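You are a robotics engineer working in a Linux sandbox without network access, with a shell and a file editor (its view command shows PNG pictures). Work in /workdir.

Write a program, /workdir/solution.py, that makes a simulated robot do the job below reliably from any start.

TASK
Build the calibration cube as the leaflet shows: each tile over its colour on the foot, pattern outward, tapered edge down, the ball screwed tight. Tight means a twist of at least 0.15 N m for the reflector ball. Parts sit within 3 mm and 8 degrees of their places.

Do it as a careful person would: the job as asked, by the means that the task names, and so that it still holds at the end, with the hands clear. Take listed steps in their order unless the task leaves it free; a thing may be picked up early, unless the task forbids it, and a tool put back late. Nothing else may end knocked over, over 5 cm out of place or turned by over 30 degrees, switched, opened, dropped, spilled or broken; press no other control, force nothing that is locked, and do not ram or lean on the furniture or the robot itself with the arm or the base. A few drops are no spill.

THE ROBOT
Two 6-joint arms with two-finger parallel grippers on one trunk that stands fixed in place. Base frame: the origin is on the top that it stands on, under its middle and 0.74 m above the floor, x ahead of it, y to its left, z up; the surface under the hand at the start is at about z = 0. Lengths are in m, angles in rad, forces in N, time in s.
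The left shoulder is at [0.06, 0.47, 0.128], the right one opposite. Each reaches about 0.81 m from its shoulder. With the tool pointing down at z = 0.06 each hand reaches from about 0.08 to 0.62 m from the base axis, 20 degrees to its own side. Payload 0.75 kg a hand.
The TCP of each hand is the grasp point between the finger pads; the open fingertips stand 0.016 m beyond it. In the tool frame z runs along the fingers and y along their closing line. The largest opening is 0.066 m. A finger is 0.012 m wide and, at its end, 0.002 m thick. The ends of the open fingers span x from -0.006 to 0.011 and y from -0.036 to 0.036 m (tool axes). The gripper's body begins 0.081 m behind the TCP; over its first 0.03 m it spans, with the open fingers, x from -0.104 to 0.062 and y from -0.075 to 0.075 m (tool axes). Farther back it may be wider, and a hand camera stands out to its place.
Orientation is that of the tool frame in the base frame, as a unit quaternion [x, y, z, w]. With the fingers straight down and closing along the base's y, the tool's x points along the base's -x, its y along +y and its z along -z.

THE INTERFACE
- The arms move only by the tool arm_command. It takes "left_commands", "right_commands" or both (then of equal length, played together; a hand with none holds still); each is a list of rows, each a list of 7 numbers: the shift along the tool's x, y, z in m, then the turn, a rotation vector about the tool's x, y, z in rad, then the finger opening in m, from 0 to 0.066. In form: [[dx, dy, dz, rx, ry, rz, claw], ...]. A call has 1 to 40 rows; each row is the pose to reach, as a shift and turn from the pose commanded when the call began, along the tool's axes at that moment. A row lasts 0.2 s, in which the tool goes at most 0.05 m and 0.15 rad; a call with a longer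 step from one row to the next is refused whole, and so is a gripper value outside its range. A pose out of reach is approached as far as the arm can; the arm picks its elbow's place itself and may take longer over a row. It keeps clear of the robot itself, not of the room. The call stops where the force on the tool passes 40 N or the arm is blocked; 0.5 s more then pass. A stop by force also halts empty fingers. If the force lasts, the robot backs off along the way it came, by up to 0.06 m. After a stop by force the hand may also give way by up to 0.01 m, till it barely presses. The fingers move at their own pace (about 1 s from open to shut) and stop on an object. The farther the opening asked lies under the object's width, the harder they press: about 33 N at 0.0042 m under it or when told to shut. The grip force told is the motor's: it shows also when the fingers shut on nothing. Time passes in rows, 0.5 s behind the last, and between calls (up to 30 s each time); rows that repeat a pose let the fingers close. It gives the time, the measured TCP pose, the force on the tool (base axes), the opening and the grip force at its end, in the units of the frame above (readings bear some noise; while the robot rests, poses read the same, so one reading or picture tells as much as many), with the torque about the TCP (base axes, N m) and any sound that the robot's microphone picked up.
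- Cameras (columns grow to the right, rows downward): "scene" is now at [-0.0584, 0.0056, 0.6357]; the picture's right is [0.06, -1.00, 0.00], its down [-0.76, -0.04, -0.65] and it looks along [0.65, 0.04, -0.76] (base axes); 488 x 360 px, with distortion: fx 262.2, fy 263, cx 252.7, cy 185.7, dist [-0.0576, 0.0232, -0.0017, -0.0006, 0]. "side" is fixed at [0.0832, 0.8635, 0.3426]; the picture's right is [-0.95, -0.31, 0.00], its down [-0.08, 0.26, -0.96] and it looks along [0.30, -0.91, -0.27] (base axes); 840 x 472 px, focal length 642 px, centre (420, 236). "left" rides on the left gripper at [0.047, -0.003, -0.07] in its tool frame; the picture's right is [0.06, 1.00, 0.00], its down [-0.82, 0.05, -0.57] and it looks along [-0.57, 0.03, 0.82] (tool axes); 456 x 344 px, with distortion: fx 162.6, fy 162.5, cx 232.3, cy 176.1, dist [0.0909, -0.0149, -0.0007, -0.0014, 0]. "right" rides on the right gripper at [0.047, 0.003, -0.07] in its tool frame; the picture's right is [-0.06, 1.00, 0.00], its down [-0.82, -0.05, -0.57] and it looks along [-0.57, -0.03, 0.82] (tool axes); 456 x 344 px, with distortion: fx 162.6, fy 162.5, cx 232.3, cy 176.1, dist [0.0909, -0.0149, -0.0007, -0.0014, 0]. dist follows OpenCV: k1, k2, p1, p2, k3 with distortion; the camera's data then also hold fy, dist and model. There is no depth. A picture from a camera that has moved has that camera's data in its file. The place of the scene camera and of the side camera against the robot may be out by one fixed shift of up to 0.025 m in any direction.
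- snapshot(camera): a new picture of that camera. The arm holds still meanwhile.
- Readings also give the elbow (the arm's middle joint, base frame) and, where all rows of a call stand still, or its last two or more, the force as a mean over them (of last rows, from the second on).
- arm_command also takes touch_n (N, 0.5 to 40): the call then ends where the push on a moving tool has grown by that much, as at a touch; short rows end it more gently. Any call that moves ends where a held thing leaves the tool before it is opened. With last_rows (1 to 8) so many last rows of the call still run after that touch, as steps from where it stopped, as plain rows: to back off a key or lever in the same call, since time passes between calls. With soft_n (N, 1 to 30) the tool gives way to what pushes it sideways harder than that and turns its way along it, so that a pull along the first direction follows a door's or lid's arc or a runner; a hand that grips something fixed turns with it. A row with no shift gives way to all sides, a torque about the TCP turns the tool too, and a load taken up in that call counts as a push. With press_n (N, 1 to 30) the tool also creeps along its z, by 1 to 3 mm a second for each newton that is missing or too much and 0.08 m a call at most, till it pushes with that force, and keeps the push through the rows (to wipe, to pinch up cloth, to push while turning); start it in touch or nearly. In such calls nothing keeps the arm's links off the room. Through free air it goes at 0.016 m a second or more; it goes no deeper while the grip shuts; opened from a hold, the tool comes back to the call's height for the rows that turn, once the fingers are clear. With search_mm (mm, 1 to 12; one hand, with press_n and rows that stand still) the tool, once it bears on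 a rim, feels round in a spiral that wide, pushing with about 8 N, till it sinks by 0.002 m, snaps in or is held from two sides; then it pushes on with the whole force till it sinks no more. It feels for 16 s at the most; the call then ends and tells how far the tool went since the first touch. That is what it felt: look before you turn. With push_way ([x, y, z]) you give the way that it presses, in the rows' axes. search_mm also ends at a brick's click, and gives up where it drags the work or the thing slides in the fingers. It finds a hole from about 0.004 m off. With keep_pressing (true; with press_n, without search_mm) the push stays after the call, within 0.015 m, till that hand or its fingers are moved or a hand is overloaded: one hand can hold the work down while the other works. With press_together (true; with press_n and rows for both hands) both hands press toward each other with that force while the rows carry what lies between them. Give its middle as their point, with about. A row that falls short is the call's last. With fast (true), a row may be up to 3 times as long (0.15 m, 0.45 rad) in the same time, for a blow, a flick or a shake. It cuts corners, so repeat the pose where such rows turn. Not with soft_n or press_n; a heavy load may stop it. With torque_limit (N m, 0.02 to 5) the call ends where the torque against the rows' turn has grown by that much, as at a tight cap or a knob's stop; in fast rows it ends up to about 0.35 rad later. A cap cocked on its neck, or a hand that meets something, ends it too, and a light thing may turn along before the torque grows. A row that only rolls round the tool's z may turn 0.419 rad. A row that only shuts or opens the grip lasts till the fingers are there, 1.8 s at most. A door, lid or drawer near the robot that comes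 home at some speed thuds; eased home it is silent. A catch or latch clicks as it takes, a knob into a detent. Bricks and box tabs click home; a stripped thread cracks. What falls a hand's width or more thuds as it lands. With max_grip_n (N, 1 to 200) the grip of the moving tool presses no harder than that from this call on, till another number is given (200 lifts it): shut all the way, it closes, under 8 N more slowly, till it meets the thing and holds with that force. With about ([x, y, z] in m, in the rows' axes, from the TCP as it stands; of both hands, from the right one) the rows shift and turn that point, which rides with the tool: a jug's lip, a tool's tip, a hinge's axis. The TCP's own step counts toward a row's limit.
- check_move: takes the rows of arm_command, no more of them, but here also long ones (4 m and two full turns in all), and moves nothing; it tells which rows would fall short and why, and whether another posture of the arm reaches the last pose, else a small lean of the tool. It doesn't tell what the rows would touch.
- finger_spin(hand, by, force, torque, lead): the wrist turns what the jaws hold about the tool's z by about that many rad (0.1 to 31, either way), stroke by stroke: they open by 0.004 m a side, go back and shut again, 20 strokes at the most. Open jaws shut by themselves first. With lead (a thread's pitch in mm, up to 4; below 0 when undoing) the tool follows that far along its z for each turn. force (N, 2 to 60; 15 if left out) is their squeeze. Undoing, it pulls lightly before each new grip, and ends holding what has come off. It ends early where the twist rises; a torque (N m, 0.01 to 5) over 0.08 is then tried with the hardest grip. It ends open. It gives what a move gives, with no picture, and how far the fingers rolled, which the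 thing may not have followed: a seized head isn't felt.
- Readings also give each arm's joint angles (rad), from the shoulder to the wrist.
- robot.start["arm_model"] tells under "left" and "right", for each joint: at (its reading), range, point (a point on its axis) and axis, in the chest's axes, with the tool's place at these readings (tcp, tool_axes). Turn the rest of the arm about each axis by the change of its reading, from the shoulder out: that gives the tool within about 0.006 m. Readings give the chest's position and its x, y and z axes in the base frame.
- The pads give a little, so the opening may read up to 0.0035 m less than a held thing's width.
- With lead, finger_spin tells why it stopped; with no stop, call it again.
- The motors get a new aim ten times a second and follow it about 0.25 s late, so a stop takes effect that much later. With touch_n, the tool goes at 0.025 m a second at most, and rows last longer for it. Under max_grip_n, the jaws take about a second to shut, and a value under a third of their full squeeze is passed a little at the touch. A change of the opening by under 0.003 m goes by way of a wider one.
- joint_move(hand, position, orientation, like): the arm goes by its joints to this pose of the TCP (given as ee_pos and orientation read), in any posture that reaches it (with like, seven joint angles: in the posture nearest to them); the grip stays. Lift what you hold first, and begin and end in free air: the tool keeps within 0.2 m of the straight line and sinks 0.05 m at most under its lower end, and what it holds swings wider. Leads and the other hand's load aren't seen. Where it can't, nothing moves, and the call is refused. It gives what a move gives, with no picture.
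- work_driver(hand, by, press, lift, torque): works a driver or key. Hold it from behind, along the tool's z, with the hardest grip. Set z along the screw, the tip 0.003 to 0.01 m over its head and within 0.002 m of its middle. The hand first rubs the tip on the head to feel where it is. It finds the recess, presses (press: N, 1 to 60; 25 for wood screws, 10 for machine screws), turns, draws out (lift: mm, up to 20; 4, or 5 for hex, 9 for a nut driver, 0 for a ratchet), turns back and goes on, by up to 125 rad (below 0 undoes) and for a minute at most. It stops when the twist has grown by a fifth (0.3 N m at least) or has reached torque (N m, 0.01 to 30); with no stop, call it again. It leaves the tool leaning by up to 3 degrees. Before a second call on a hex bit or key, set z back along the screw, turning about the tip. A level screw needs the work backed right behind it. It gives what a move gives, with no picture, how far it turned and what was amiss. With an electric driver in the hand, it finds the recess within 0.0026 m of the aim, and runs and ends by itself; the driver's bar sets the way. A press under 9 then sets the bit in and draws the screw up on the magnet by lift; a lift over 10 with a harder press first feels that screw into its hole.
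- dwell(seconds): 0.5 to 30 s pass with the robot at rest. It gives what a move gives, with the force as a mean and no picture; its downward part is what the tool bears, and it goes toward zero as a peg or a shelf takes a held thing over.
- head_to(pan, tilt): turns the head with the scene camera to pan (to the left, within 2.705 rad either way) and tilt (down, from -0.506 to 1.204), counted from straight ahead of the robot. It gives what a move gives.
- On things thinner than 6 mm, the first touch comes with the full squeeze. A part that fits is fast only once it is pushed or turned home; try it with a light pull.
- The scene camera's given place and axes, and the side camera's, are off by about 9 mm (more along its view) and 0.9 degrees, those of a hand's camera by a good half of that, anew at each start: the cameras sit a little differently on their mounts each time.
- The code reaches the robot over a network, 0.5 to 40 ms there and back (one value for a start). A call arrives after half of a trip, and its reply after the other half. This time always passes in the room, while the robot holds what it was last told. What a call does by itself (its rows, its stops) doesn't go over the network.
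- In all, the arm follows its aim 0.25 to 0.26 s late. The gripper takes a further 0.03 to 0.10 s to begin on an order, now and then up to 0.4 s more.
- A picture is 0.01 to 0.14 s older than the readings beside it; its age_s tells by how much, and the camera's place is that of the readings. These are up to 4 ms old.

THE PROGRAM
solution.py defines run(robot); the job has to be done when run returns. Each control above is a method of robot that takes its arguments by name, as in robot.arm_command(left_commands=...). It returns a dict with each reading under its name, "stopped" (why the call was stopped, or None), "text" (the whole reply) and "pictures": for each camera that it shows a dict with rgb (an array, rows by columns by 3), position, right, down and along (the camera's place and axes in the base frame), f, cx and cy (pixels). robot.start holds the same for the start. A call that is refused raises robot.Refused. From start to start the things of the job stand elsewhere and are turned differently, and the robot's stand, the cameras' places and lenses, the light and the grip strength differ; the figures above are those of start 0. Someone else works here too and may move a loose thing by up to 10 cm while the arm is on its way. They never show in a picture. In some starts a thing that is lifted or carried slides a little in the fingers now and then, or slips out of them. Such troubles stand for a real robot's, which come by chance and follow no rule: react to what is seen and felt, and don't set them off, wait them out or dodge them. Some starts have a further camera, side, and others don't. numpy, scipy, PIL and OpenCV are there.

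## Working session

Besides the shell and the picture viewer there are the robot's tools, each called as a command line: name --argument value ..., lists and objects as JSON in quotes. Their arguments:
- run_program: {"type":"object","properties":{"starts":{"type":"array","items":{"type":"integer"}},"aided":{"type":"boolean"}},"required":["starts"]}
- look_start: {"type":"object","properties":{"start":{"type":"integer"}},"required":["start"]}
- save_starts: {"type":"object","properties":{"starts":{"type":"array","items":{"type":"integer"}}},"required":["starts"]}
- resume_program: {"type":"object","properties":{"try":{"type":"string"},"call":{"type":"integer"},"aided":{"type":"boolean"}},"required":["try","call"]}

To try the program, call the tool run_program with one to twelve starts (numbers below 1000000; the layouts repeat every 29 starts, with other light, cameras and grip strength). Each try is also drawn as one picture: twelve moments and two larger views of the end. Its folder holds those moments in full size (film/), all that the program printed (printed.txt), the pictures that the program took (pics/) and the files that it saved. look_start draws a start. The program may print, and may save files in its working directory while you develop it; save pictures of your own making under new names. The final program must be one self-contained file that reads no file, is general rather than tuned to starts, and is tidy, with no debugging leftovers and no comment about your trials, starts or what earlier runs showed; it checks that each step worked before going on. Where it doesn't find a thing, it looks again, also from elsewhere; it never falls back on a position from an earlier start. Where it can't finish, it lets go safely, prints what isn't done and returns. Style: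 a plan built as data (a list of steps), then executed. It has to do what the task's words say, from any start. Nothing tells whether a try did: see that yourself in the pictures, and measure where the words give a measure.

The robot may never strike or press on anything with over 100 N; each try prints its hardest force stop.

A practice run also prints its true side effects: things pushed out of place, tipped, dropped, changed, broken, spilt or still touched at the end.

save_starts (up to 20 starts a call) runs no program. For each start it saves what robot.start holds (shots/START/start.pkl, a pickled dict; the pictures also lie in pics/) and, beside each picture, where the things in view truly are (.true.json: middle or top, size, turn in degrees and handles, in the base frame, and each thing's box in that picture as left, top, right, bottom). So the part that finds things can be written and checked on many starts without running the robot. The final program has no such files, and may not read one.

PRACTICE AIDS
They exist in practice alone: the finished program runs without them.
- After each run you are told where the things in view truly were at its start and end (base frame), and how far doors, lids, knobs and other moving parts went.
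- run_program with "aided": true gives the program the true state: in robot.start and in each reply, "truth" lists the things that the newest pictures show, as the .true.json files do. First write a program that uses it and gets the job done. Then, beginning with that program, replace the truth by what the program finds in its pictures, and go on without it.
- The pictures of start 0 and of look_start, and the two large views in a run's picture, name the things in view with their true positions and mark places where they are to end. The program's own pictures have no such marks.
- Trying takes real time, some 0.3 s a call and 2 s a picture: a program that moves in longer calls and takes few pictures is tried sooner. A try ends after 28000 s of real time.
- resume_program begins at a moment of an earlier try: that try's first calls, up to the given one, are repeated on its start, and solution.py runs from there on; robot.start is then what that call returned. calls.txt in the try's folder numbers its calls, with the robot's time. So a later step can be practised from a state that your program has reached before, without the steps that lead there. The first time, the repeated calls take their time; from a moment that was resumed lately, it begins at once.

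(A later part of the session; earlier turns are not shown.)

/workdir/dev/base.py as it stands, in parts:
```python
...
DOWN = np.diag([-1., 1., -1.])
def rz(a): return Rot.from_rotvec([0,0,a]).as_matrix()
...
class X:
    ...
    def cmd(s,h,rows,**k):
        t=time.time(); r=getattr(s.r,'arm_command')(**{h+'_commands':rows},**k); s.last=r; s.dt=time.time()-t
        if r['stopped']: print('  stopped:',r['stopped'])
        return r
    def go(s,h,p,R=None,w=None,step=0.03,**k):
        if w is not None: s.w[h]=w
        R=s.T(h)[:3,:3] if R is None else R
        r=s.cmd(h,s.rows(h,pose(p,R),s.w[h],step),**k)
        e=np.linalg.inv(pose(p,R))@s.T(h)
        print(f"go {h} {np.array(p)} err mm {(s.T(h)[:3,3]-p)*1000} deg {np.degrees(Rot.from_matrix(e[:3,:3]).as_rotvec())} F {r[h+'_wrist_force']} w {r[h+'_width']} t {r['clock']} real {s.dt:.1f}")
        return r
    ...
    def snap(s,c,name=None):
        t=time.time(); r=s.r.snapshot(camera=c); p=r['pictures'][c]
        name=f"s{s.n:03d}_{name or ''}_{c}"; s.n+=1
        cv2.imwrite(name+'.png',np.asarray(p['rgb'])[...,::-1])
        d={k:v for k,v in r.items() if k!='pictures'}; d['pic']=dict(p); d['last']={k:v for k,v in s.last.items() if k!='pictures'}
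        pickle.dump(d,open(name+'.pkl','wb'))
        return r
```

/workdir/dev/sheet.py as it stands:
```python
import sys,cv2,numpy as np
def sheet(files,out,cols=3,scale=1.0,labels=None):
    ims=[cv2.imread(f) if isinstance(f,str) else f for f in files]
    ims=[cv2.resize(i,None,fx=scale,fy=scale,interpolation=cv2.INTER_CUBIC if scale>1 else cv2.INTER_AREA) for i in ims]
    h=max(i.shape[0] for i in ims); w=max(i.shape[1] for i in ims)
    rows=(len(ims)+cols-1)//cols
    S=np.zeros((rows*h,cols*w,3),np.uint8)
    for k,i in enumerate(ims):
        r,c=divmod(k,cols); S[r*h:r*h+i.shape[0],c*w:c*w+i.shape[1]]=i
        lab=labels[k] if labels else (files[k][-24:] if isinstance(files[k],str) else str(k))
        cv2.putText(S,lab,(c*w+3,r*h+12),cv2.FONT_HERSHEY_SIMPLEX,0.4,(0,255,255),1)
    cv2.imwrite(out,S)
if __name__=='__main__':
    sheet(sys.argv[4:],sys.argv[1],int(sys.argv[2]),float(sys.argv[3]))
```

```bash
cd /workdir; ls runs/004_start0 runs/004_start0/*/; head -c 3500 runs/004_start0/printed.txt; head -20 runs/004_start0/calls.txt; python3 dev/sheet.py view/a.png 3 1.4 runs/004_start0/s00[1245678]*.png runs/004_start0/s009*.png
```

```text
runs/004_start0:
calls.txt
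film
film.png
pics
printed.txt
s000__scene.pkl
s000__scene.png
s001_foot_left.pkl
s001_foot_left.png
s002_foot_left.pkl
s002_foot_left.png
s003__side.pkl
s003__side.png
s004_foot_left.pkl
s004_foot_left.png
s005_frame_left.pkl
s005_frame_left.png
s006_frame_left.pkl
s006_frame_left.png
s007_frame_left.pkl
s007_frame_left.png
s008_ball_left.pkl
s008_ball_left.png
s009_lid_left.pkl
s009_lid_left.png
s010__side.pkl
s010__side.png
s011_tile_right.pkl
s011_tile_right.png
s012_tile_right.pkl
s012_tile_right.png
s013_tile_right.pkl
s013_tile_right.png
s014_tile_right.pkl
s014_tile_right.png
solution.py

runs/004_start0/film/:
00_0s.png
01_2s.png
02_2s.png
03_8s.png
04_8s.png
05_13s.png
06_13s.png
07_20s.png
08_20s.png
09_27s.png
10_27s.png
11_30s.png

runs/004_start0/pics/:
000_left.json
000_left.png
000_right.json
000_right.png
000_scene.json
000_scene.png
000_side.json
000_side.png
002_scene.json
002_scene.png
004_left.json
004_left.png
006_left.json
006_left.png
007_side.json
007_side.png
010_left.json
010_left.png
015_left.json
015_left.png
017_left.json
017_left.png
020_left.json
020_left.png
024_left.json
024_left.png
029_left.json
029_left.png
030_side.json
030_side.png
032_right.json
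032_right.png
034_right.json
034_right.png
037_right.json
037_right.png
039_right.json
039_right.png
['Refused', 'start']
go right [ 0.3  -0.25  0.22] err mm [-0.2  1.1 -2.5] deg [0.1146 0.2292 0.    ] F [4.0, 4.0, 1.3] w 0.066 t 2.2 real 1.5
clock: 2.2
left_ee_pos: [0.296, 0.1925, 0.2698]
left_orientation: [0.002, 1.0, 0.004, -0.006]
left_wrist_force: [0.4, -0.6, 0.3]
left_torque: [0.07, -0.01, 0.01]
left_width: 0.066
left_gripper_force: 0.1
left_joint angles: [0.864, 0.037, 0.0, 1.388, 0.003, 1.733, 0.862]
left_elbow: [0.1059, 0.416, 0.426]
right_ee_pos: [0.2998, -0.2489, 0.2175]
right_orientation: [0.0, 1.0, -0.001, -0.002]
right_wrist_force: [4.0, 4.0, 1.3]
right_torque: [-0.16, 0.04, -0.03]
right_width: 0.066
right_gripper_force: 0.1
right_joint angles: [0.744, -0.106, 0.0, 1.73, 0.002, 1.524, 0.744]
right_elbow: [0.0799, -0.4521, 0.433]
right joints allow a turn about the tool's z of: [2.269, -3.665]
chest position: [0.0, -0.0001, 0.1279]
chest axes: [[1.0, 0.0, 0.0], [0.0, 1.0, 0.0], [0.0, 0.0, 1.0]]
head pan, tilt: [0.056, 0.867]
dict_keys(['stopped', 'text', 'clock', 'left_ee_pos', 'left_orientation', 'left_wrist_force', 'left_torque', 'left_width', 'left_gripper_force', 'left_joint angles', 'left_elbow', 'right_ee_pos', 'right_orientation', 'right_wrist_force', 'right_torque', 'right_width', 'right_gripper_force', 'right_joint angles', 'right_elbow', "right joints allow a turn about the tool's z of", 'chest position', 'chest axes', 'head pan, tilt', 'truth', 'pictures']) []
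taken dict_keys(['stopped', 'text', 'taken', 'truth', 'pictures'])
{'name': 'cube frame', 'centre': [0.41, 0.25, 0.028], 'size': [0.059, 0.059, 0.056], 'yaw': 109.0, 'tilt': 0, 'foot_top_z': [0.0, 0.056]}
{'name': 'red marker tile', 'centre': [0.232, -0.238, 0.031], 'size': [0.043, 0.004, 0.05], 'yaw': -118.0, 'tilt': 0, 'foot_top_z': [0.006, 0.056]}
{'name': 'green marker tile', 'centre': [0.293, -0.122, 0.031], 'size': [0.043, 0.004, 0.05], 'yaw': -118.0, 'tilt': 0, 'foot_top_z': [0.006, 0.056]}
{'name': 'blue marker tile', 'centre': [0.201, -0.297, 0.031], 'size': [0.043, 0.004, 0.05], 'yaw': -118.0, 'tilt': 0, 'foot_top_z': [0.006, 0.056]}
{'name': 'yellow marker tile', 'centre': [0.262, -0.18, 0.031], 'size': [0.043, 0.004, 0.05], 'yaw': -118.0, 'tilt': 0, 'foot_top_z': [0.006, 0.056]}
{'name': 'cube lid', 'centre': [0.192, 0.252, 0.009], 'size': [0.059, 0.059, 0.019], 'yaw': 110.0, 'tilt': 0, 'foot_top_z': [0.0, 0.019]}
{'name': 'reflector ball', 'centre': [0.294, 0.402, 0.019], 'size': [0.025, 0.025, 0.038], 'yaw': 178.0, 'tilt': 0, 'foot_top_z': [0.0, 0.038]}
{'name': 'tile holder', 'centre': [0.247, -0.209, 0.009], 'size': [0.27, 0.044, 0.018], 'yaw': -118.0, 'tilt': 0, 'foot_top_z': [0.0, 0.018]}
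{'name': 'target foot', 'centre': [0.288, 0.078, 0.069], 'size': [0.13, 0.13, 0.138], 'yaw': -90.0, 'tilt': 0, 'foot_top_z': [0.0, 0.139]}
{'name': 'calibration cube leaflet', 'centre': [0.528, -0.037, 0.133], 'size': [0.42, 0.193, 0.265], 'yaw': -97.0, 'tilt': 0, 'foot_top_z': [0.0, 0.265]}
go left [0.288 0.078 0.22 ] err mm [ 0.9  0.1 -0.7] deg [-0.4584  0.1146 -0.1146] F [-4.1, 5.8, -2.8] w 0.066 t 3.7 real 1.0
go left [0.288 0.078 0.17 ] err mm [ 2.  -2.3  1.7] deg [ 0.     -0.1146 -0.1146] F [2.3, -2.6, 1.6] w 0.066 t 4.7 real 0.7
go left [0.22  0.078 0.17 ] err mm [-1.1 -0.4 -8.4] deg [-0.573   0.1146  0.    ] F [3.6, -6.5, 0.7] w 0.066 t 5.9 real 0.9
go left [0.22  0.078 0.1  ] err mm [-1.1 -0.1 11.4] deg [ 1.375  -0.6875  0.1146] F [0.2, -1.8, 2.4] w 0.066 t 7.0 real 0.8
go left [0.22  0.078 0.18 ] err mm [ -0.5   3.5 -13.8] deg [-1.8333  0.5729 1 2.2 s arm_command
2 2.2 s snapshot
3 3.7 s arm_command
4 3.7 s snapshot
5 4.7 s arm_command
6 4.7 s snapshot
7 4.7 s snapshot
8 5.9 s arm_command
9 7.0 s arm_command
10 7.0 s snapshot
11 8.1 s arm_command
12 10.4 s arm_command
13 11.6 s arm_command
14 11.6 s snapshot
15 12.3 s arm_command
16 12.3 s snapshot
17 13.2 s arm_command
18 13.2 s snapshot
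19 14.2 s arm_command
20 16.1 s arm_command
```

View /workdir/view/a.png

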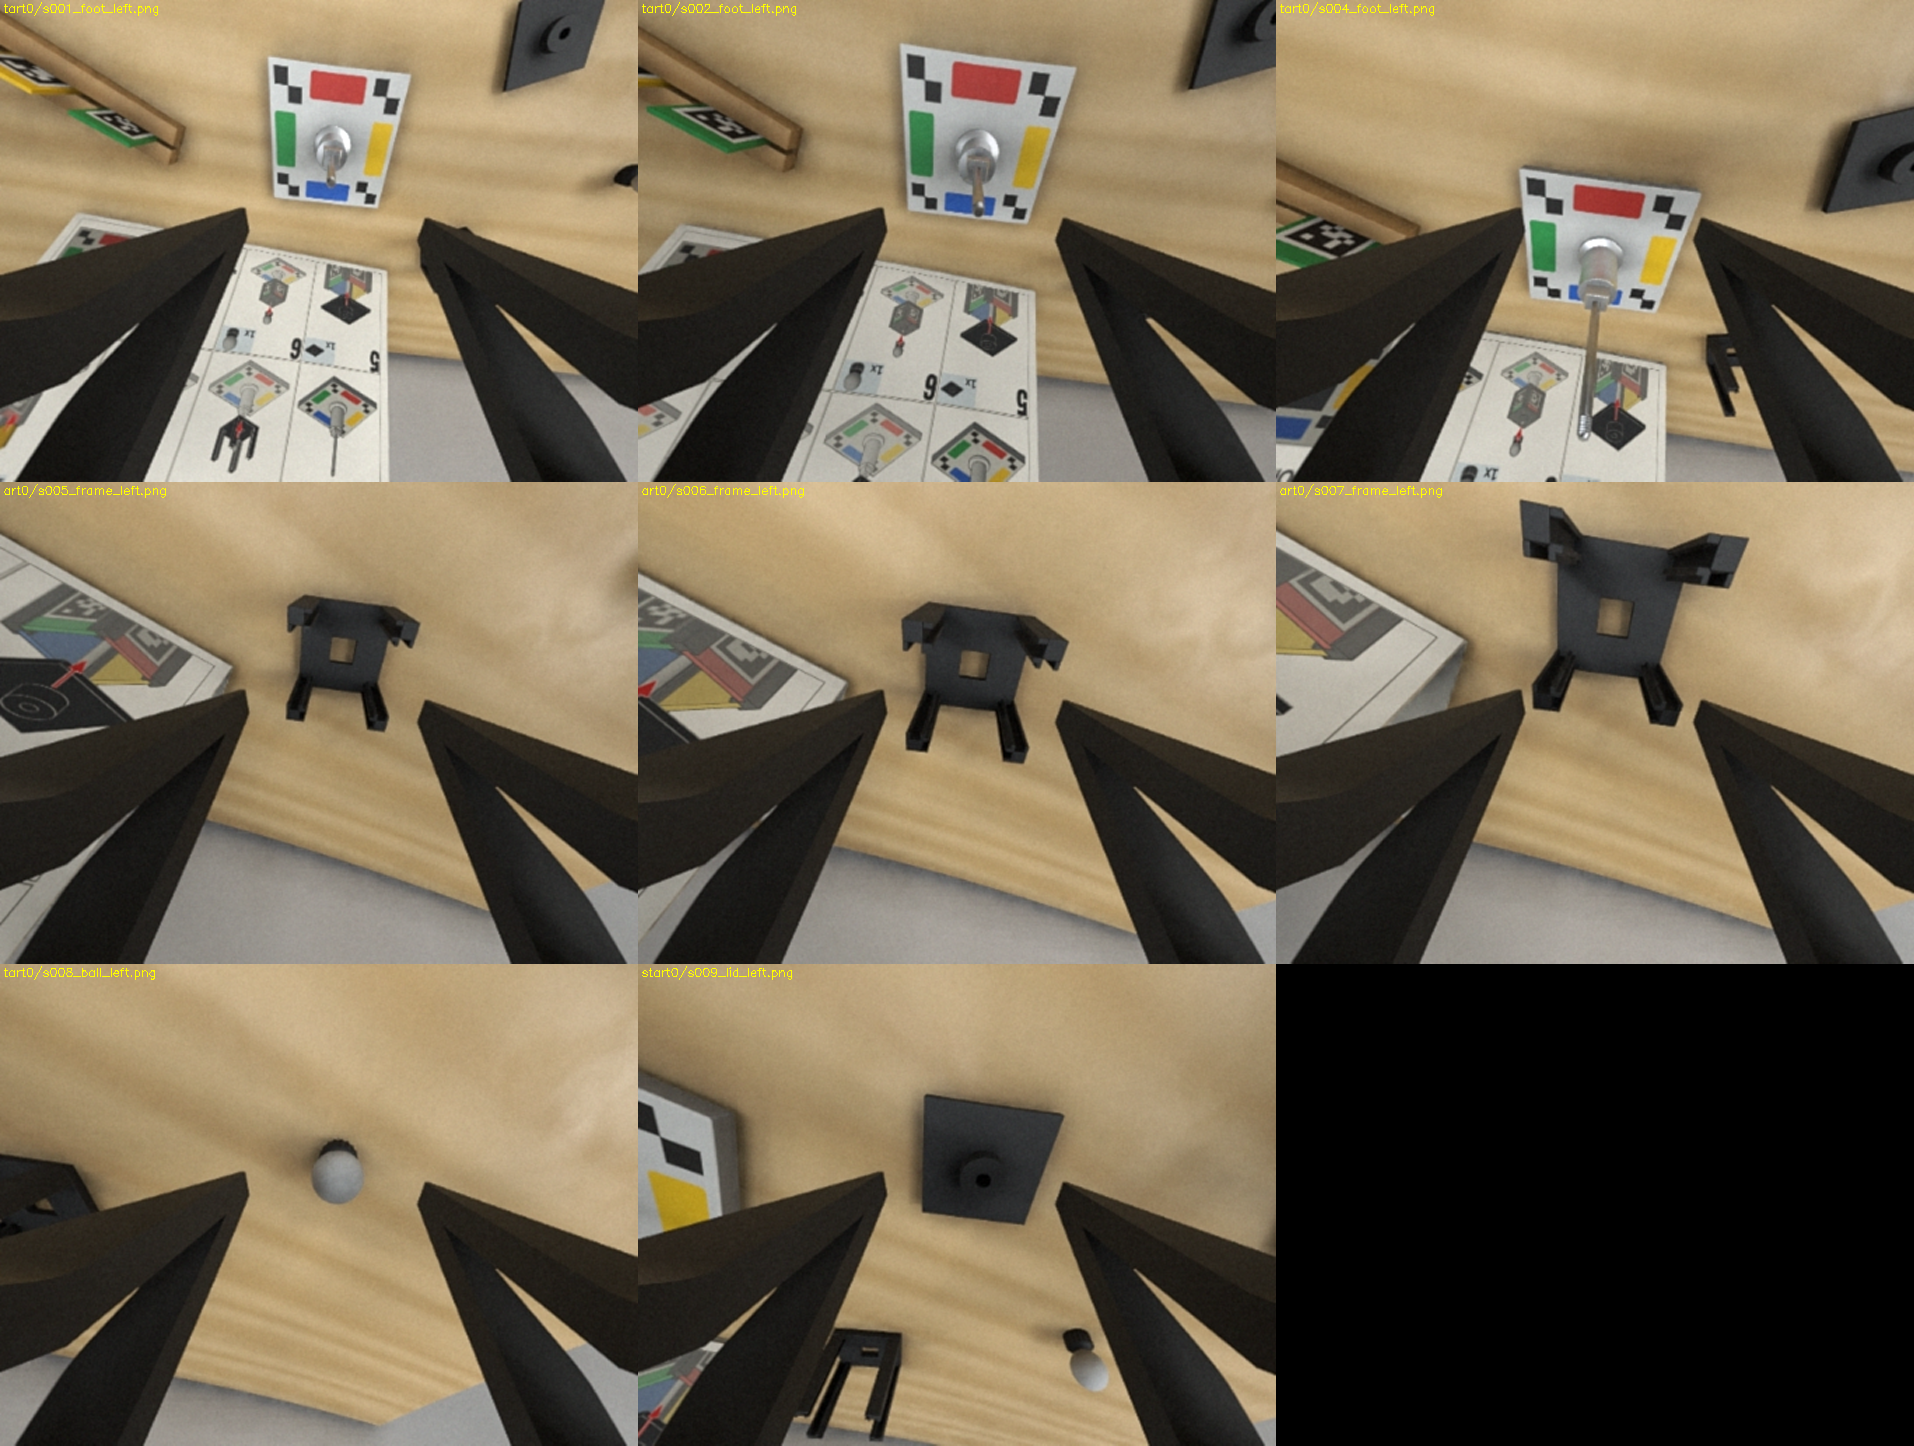

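```bash
cd /workdir; python3 dev/sheet.py view/b.png 2 2 runs/004_start0/s01[1234]*.png
```

```text
(no output)
```

View /workdir/view/b.png

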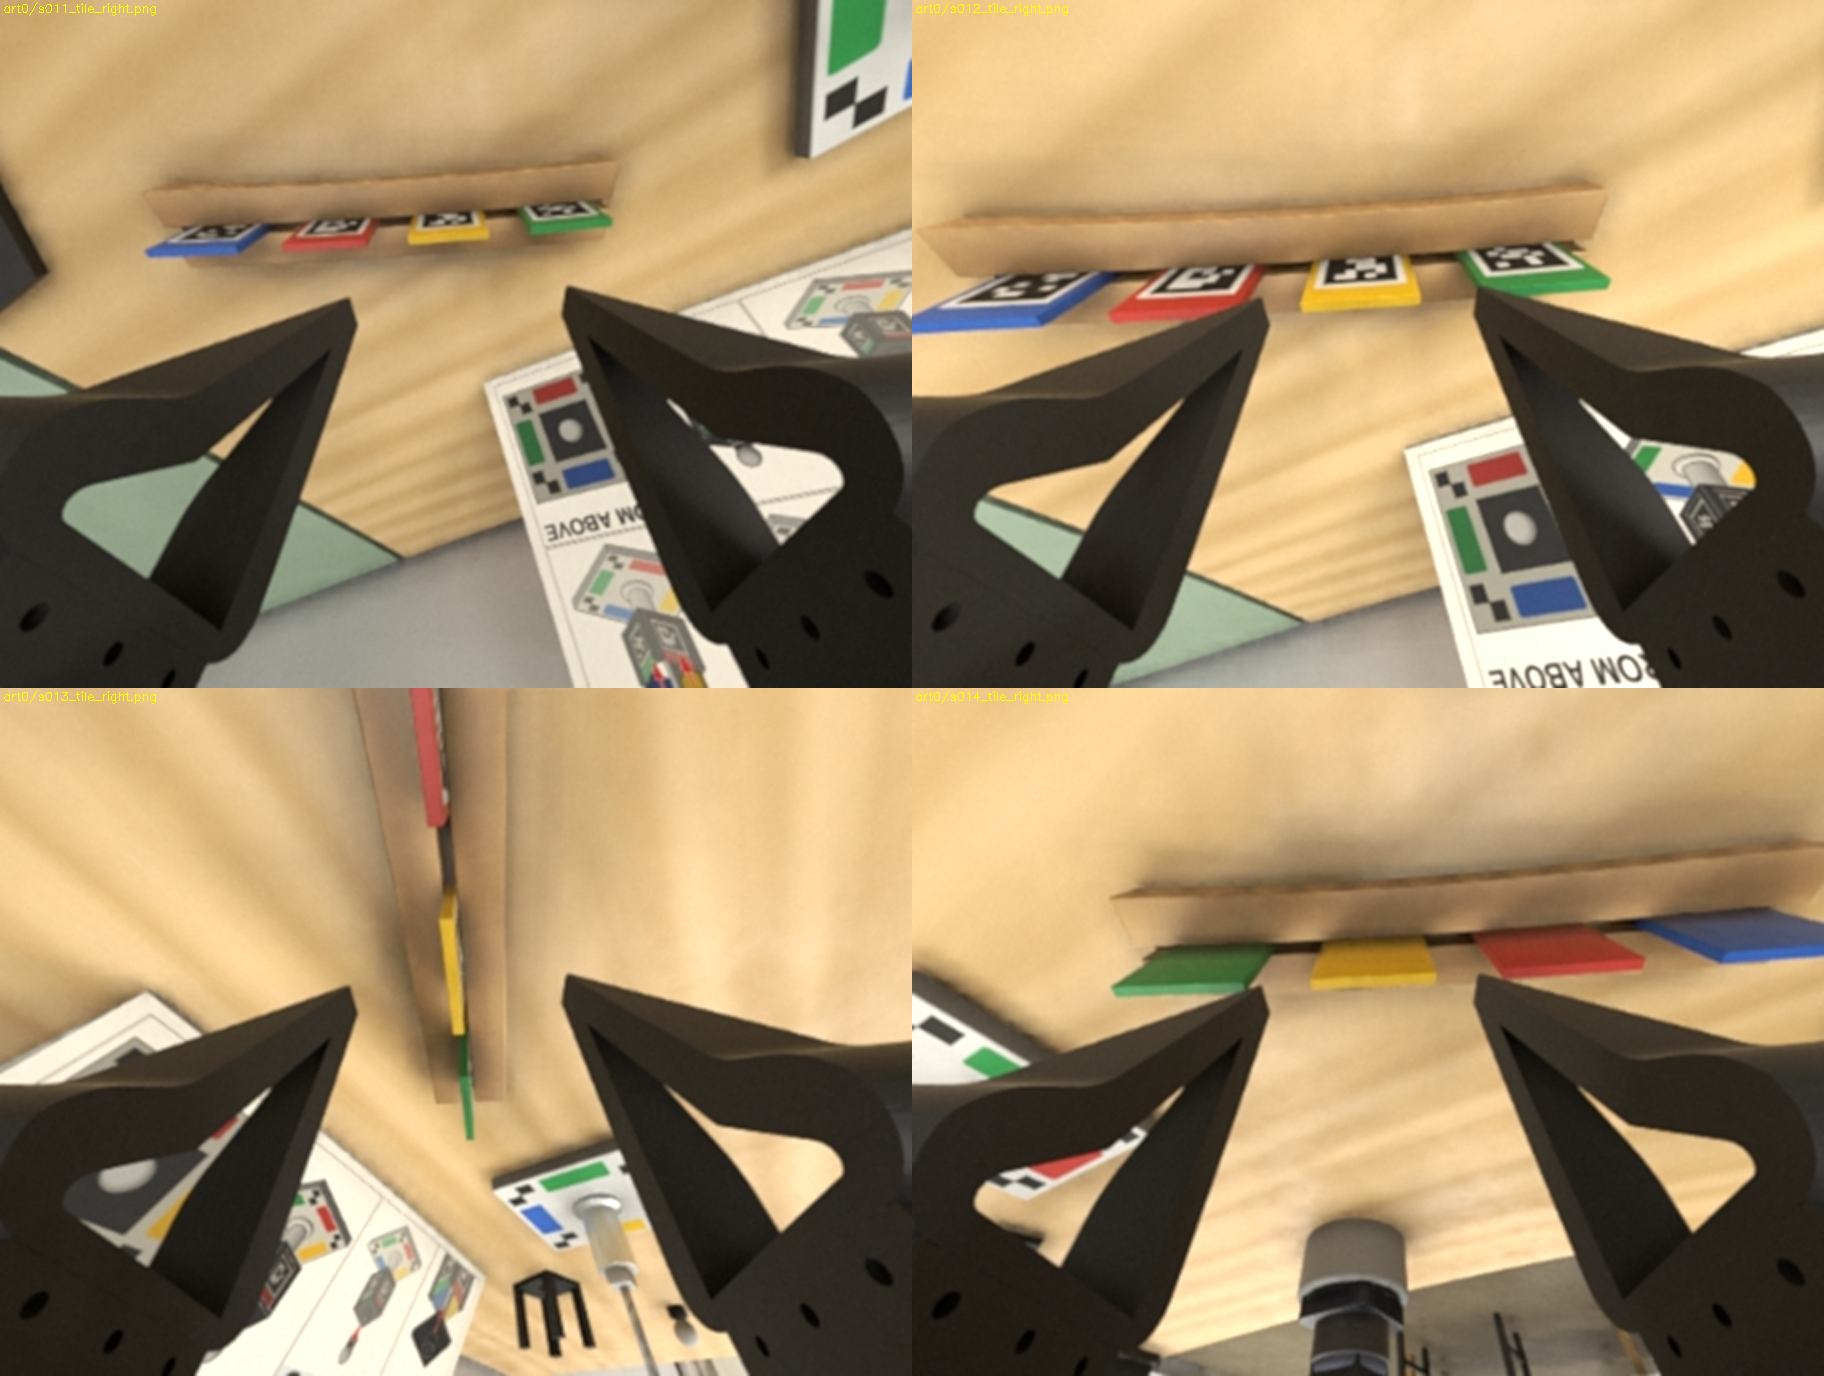

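```bash
cd /workdir; cat > dev/rect.py <<'E'
import cv2,numpy as np,pickle,sys
def load(f):
    d=pickle.load(open(f,'rb')); p=d['pic']
    K=np.array([[p['f'],0,p['cx']],[0,p.get('fy',p['f']),p['cy']],[0,0,1]]); D=np.array(p.get('dist',[0,0,0,0,0]),float)
    T=np.eye(4); T[:3,:3]=np.array([p['right'],p['down'],p['along']]).T; T[:3,3]=p['position']
    return d,np.asarray(p['rgb']),K,D,T
def zoom(img,box,s,grid=10,gamma=1):
    x0,y0,x1,y1=box
    c=img[y0:y1,x0:x1]
    if gamma!=1: c=(255*(c/255.)**gamma).astype(np.uint8)
    z=cv2.resize(c,None,fx=s,fy=s,interpolation=cv2.INTER_CUBIC)
    if grid:
        for x in range((x0+grid-1)//grid*grid,x1,grid):
            u=int((x-x0+.5)*s); cv2.line(z,(u,0),(u,6),(0,255,255)); cv2.putText(z,str(x),(u-10,16),0,0.33,(0,255,255))
        for y in range((y0+grid-1)//grid*grid,y1,grid):
            u=int((y-y0+.5)*s); cv2.line(z,(0,u),(6,u),(0,255,255)); cv2.putText(z,str(y),(8,u+3),0,0.33,(0,255,255))
    return z
E
python3 - <<'E'
import sys; sys.path.insert(0,'/workdir/dev')
from rect import *
from sheet import sheet
a=zoom(cv2.imread('/workdir/runs/004_start0/s002_foot_left.png'),(175,20,325,170),6)
b=zoom(cv2.imread('/workdir/runs/004_start0/s007_frame_left.png'),(165,0,345,180),5,gamma=0.5)
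sheet([a,b],'/workdir/view/a.png',2)
E
```

```text
(no output)
```

View /workdir/view/a.png

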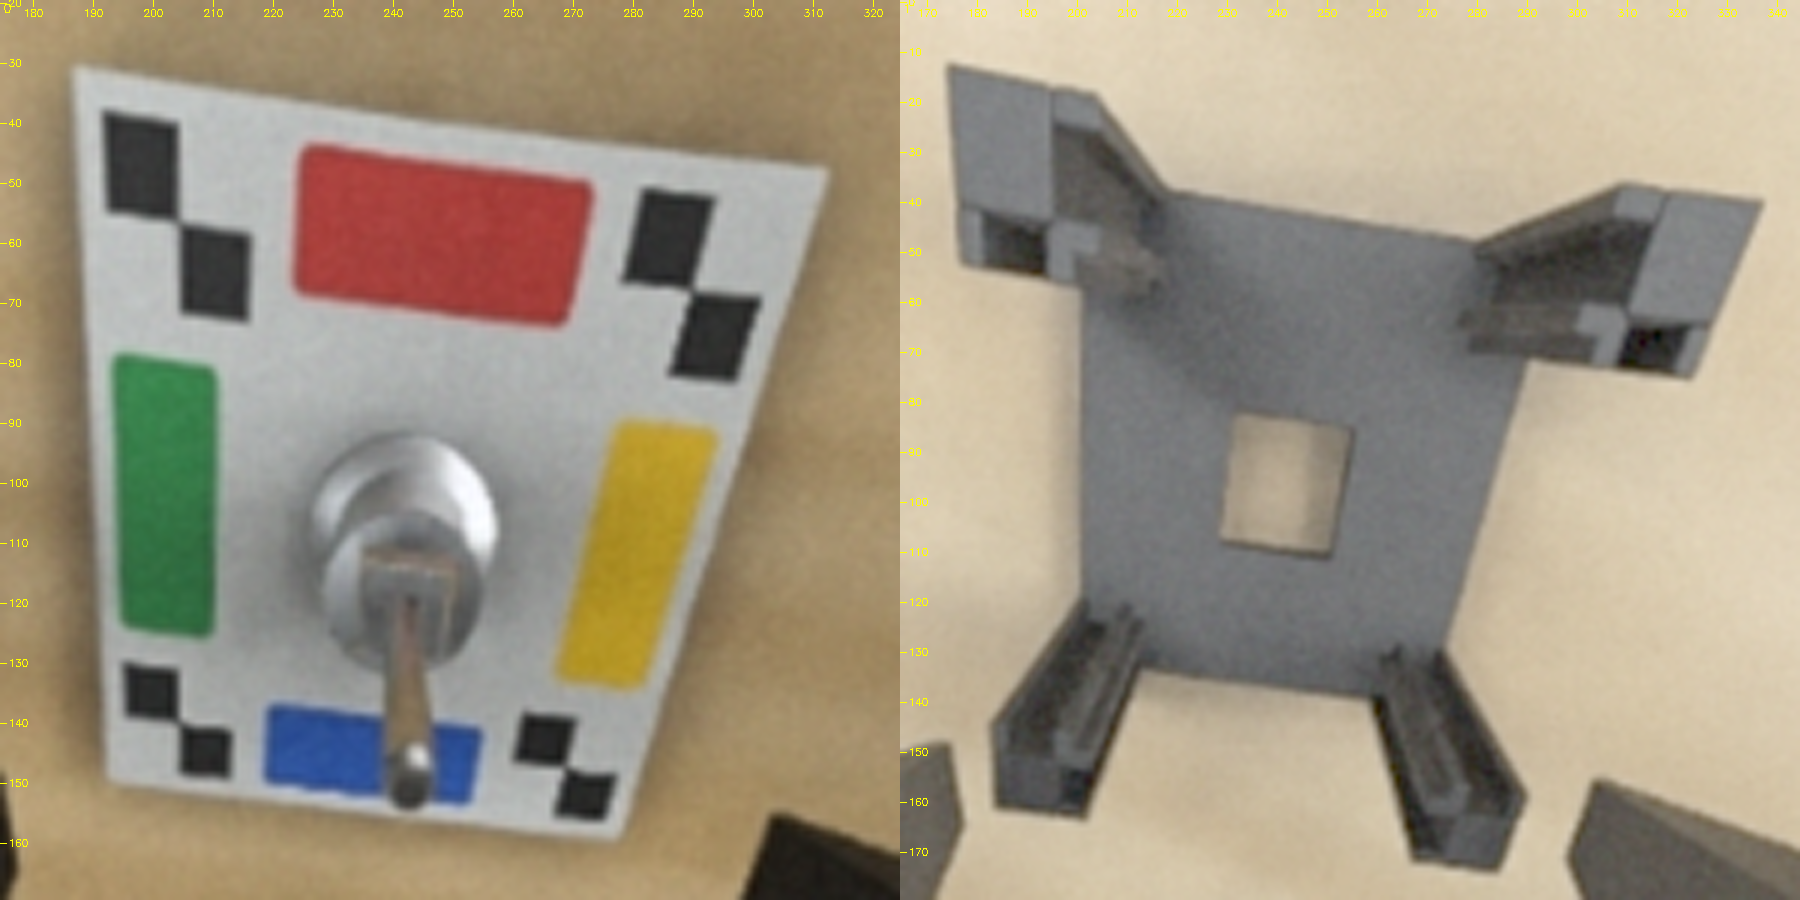

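```bash
cd /workdir; python3 - <<'E'
import sys; sys.path.insert(0,'/workdir/dev')
from rect import *
from scipy.spatial.transform import Rotation as Rot
np.set_printoptions(precision=4,suppress=True)
d,img,K,D,T=load('runs/004_start0/s002_foot_left.pkl')
uv=np.array([(72,65),(829,170),(622,840),(106,783)])/6-0.5+[175,20]
P=np.array([(-1,-1,0),(-1,1,0),(1,1,0),(1,-1,0)],float)*0.065
ok,rv,tv=cv2.solvePnP(P,uv,K,D,flags=cv2.SOLVEPNP_IPPE); rv,tv=cv2.solvePnPRefineLM(P,uv,K,D,rv,tv)
C=np.eye(4);C[:3,:3]=cv2.Rodrigues(rv)[0];C[:3,3]=tv.ravel()
print(cv2.projectPoints(P,rv,tv,K,D)[0].reshape(-1,2)-uv)
W=T@C; print(W[:3,3],Rot.from_matrix(W[:3,:3]).as_rotvec(degrees=True))
g=np.arange(-70,70,0.125)/1000
Xs,Ys=np.meshgrid(g,g)
pts=np.stack([Xs,-Ys,0*Xs],-1).reshape(-1,3)
m=cv2.projectPoints(pts,rv,tv,K,D)[0].reshape(len(g),len(g),2).astype(np.float32)
o=cv2.remap(img[...,::-1],m[...,0],m[...,1],cv2.INTER_CUBIC)
for k in range(-70,70,10):
    u=int((k+70)*8); cv2.line(o,(u,0),(u,1120),(255,0,255),1); cv2.line(o,(0,u),(1120,u),(255,0,255),1); cv2.putText(o,str(k),(u,12),0,0.4,(0,0,0)); cv2.putText(o,str(-k),(0,u),0,0.4,(0,0,0))
cv2.imwrite('view/a.png',o)
E
```

```text
[[ 0.0989 -0.0124]
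 [ 0.0222 -0.1633]
 [-0.372   0.0896]
 [ 0.1747  0.178 ]]
[0.295  0.088  0.0194] [ 1.7629 -1.8347 -2.5614]
```

View /workdir/view/a.png

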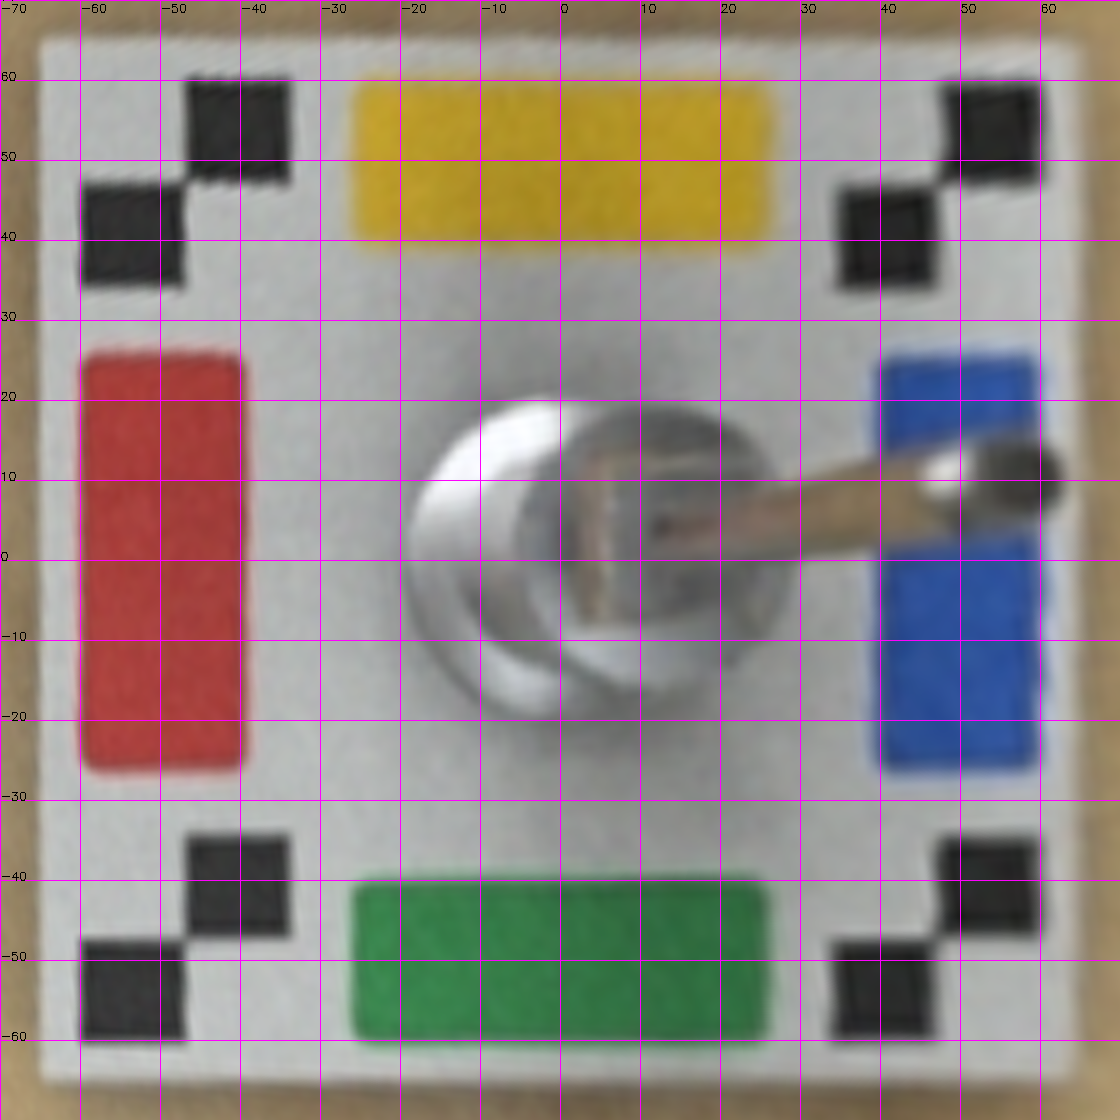

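```bash
cd /workdir; python3 dev/sheet.py view/a.png 4 1 $(for s in 2 3 4 5 6 7 8 9; do echo shots/$s/pics/000_left.png shots/$s/pics/000_right.png; done)
python3 - <<'E'
import sys; sys.path.insert(0,'/workdir/dev')
from rect import *
from sheet import sheet
i=cv2.imread('/workdir/runs/004_start0/s008_ball_left.png'); j=cv2.imread('/workdir/runs/004_start0/s011_tile_right.png')
sheet([zoom(i,(110,130,200,220),8,gamma=.5),zoom(i,(280,130,370,220),8,gamma=.5),zoom(j,(110,130,200,220),8,gamma=.5),zoom(j,(260,130,350,220),8,gamma=.5)],'/workdir/view/b.png',2)
E
```

```text
(no output)
```

View /workdir/view/a.png

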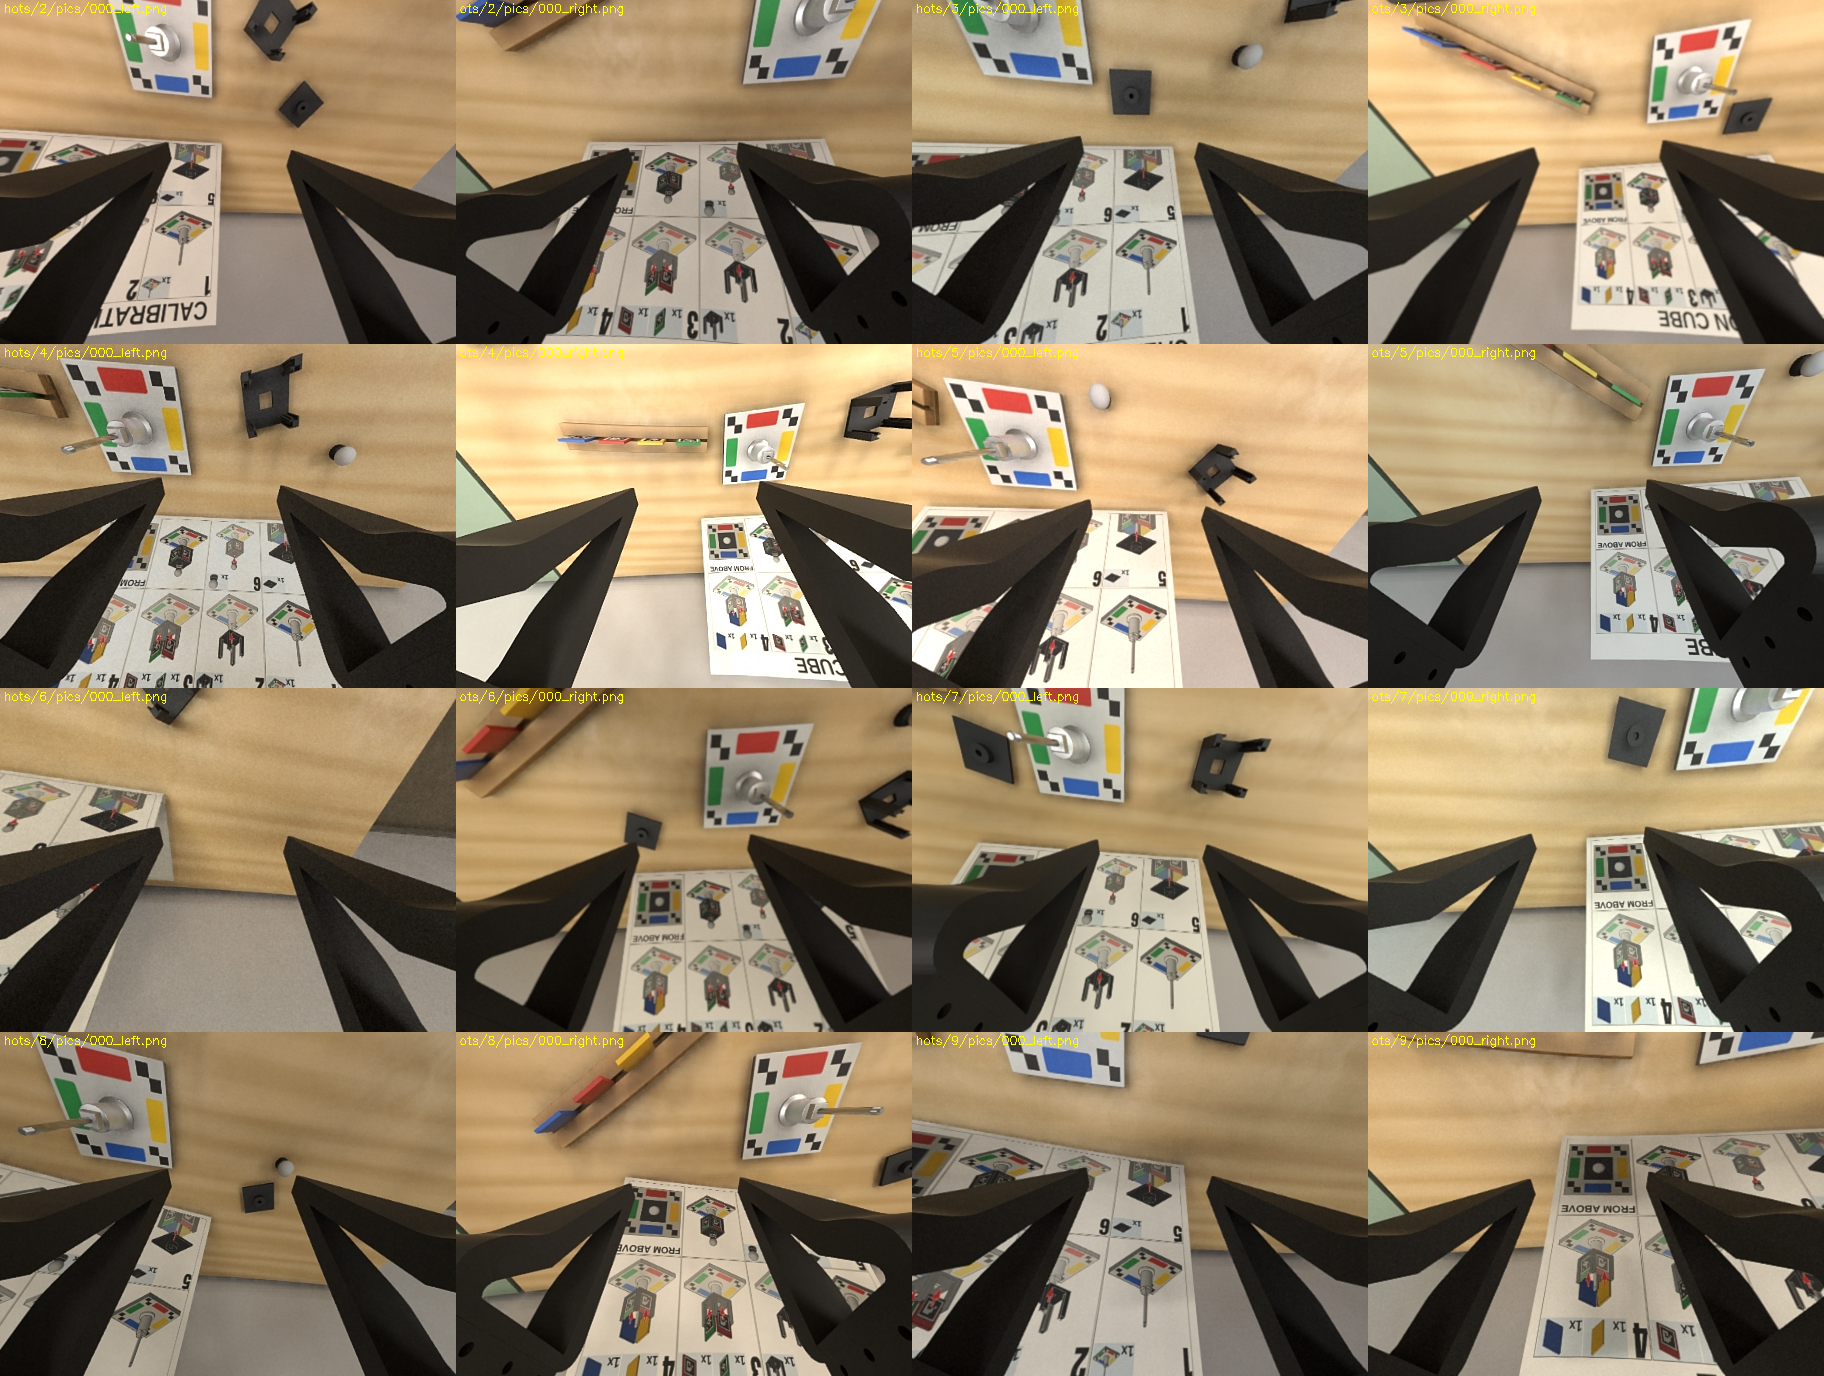

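View /workdir/view/b.png

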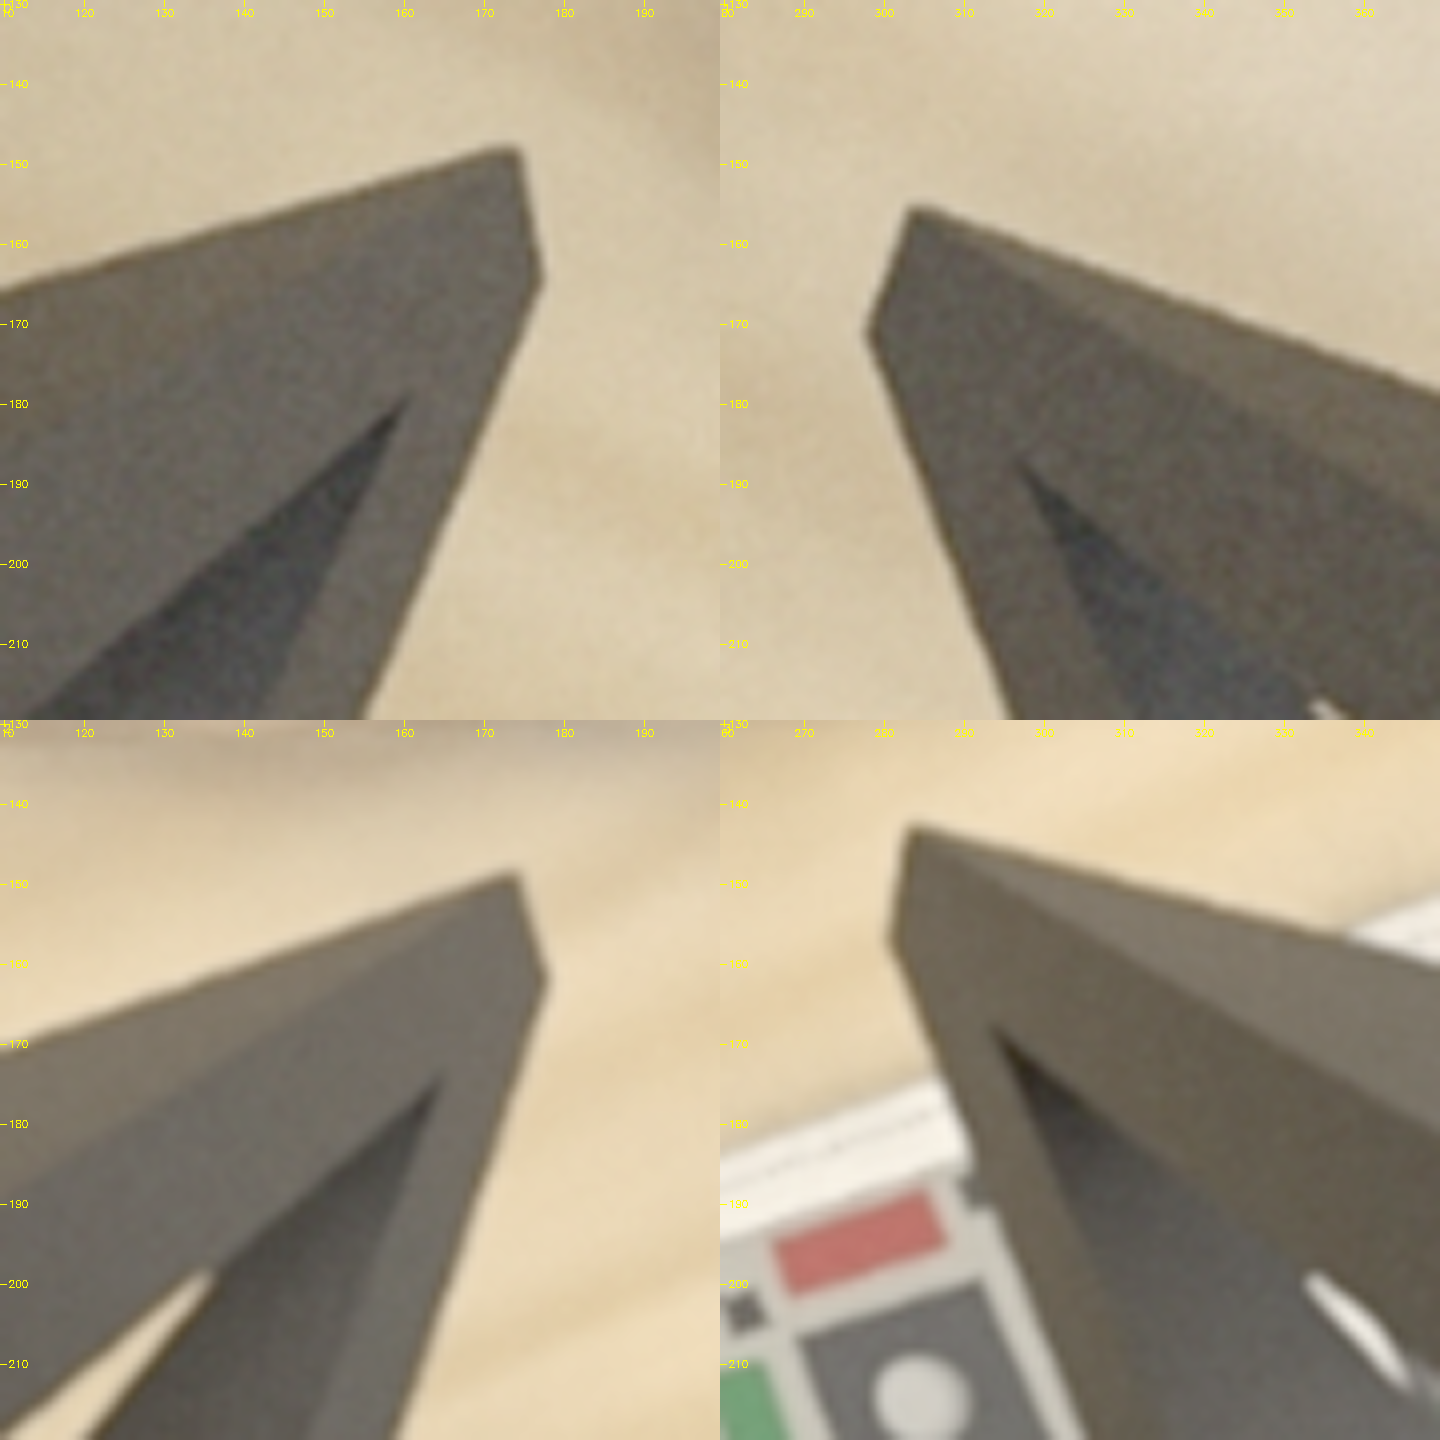

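```bash
cd /workdir; cat dev/base.py > solution.py; cat >> solution.py <<'E'
def run(robot):
    x=X(robot)
    T={t['name']:t for t in robot.start['truth']}
    x.go('left',[0.2,0.35,0.25],DOWN); x.go('right',[0.2,-0.3,0.25],DOWN)
    x.go('left',[0.15,0.32,0.14],rz(-0.5)@DOWN); x.go('right',[0.12,-0.25,0.14],rz(0.5)@DOWN)
    for w in (0.066,0.045,0.025,0.008,0.0):
        x.last=robot.arm_command(left_commands=[[0,0,0,0,0,0,w]],right_commands=[[0,0,0,0,0,0,w]])
        print(x.last['left_width'],x.last['right_width'],x.last['clock'])
        t=time.time()
        x.snap('left',f'fing{int(w*1000)}'); x.snap('right',f'fing{int(w*1000)}')
        print('snap time',time.time()-t)
    c=np.array(T['target foot']['centre'])
    x.go('right',[0.12,-0.25,0.22],DOWN,w=0.066)
    x.go('right',[c[0]-0.02,c[1],0.22],DOWN)
    x.go('right',[c[0]-0.02,c[1],0.19],DOWN)
    log=[]
    def step(d,snap=True):
        r=x.cmd('right',[[*d,0.066]]); log.append((d,{k:v for k,v in r.items() if k not in('pictures','truth')}))
        if snap: x.snap('right','fric')
    step([0]*6)
    for ax,sz,n in ((0,.002,6),(1,.002,6),(2,.003,5),(3,.01,4),(4,.01,4),(5,.01,4)):
        for sg in [1]*n+[-1]*(2*n)+[1]*n:
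            d=[0]*6; d[ax]=sg*sz; step(d)
    pickle.dump((robot.start['arm_model'],log),open('log.pkl','wb'))
E
```

```text
(no output)
```

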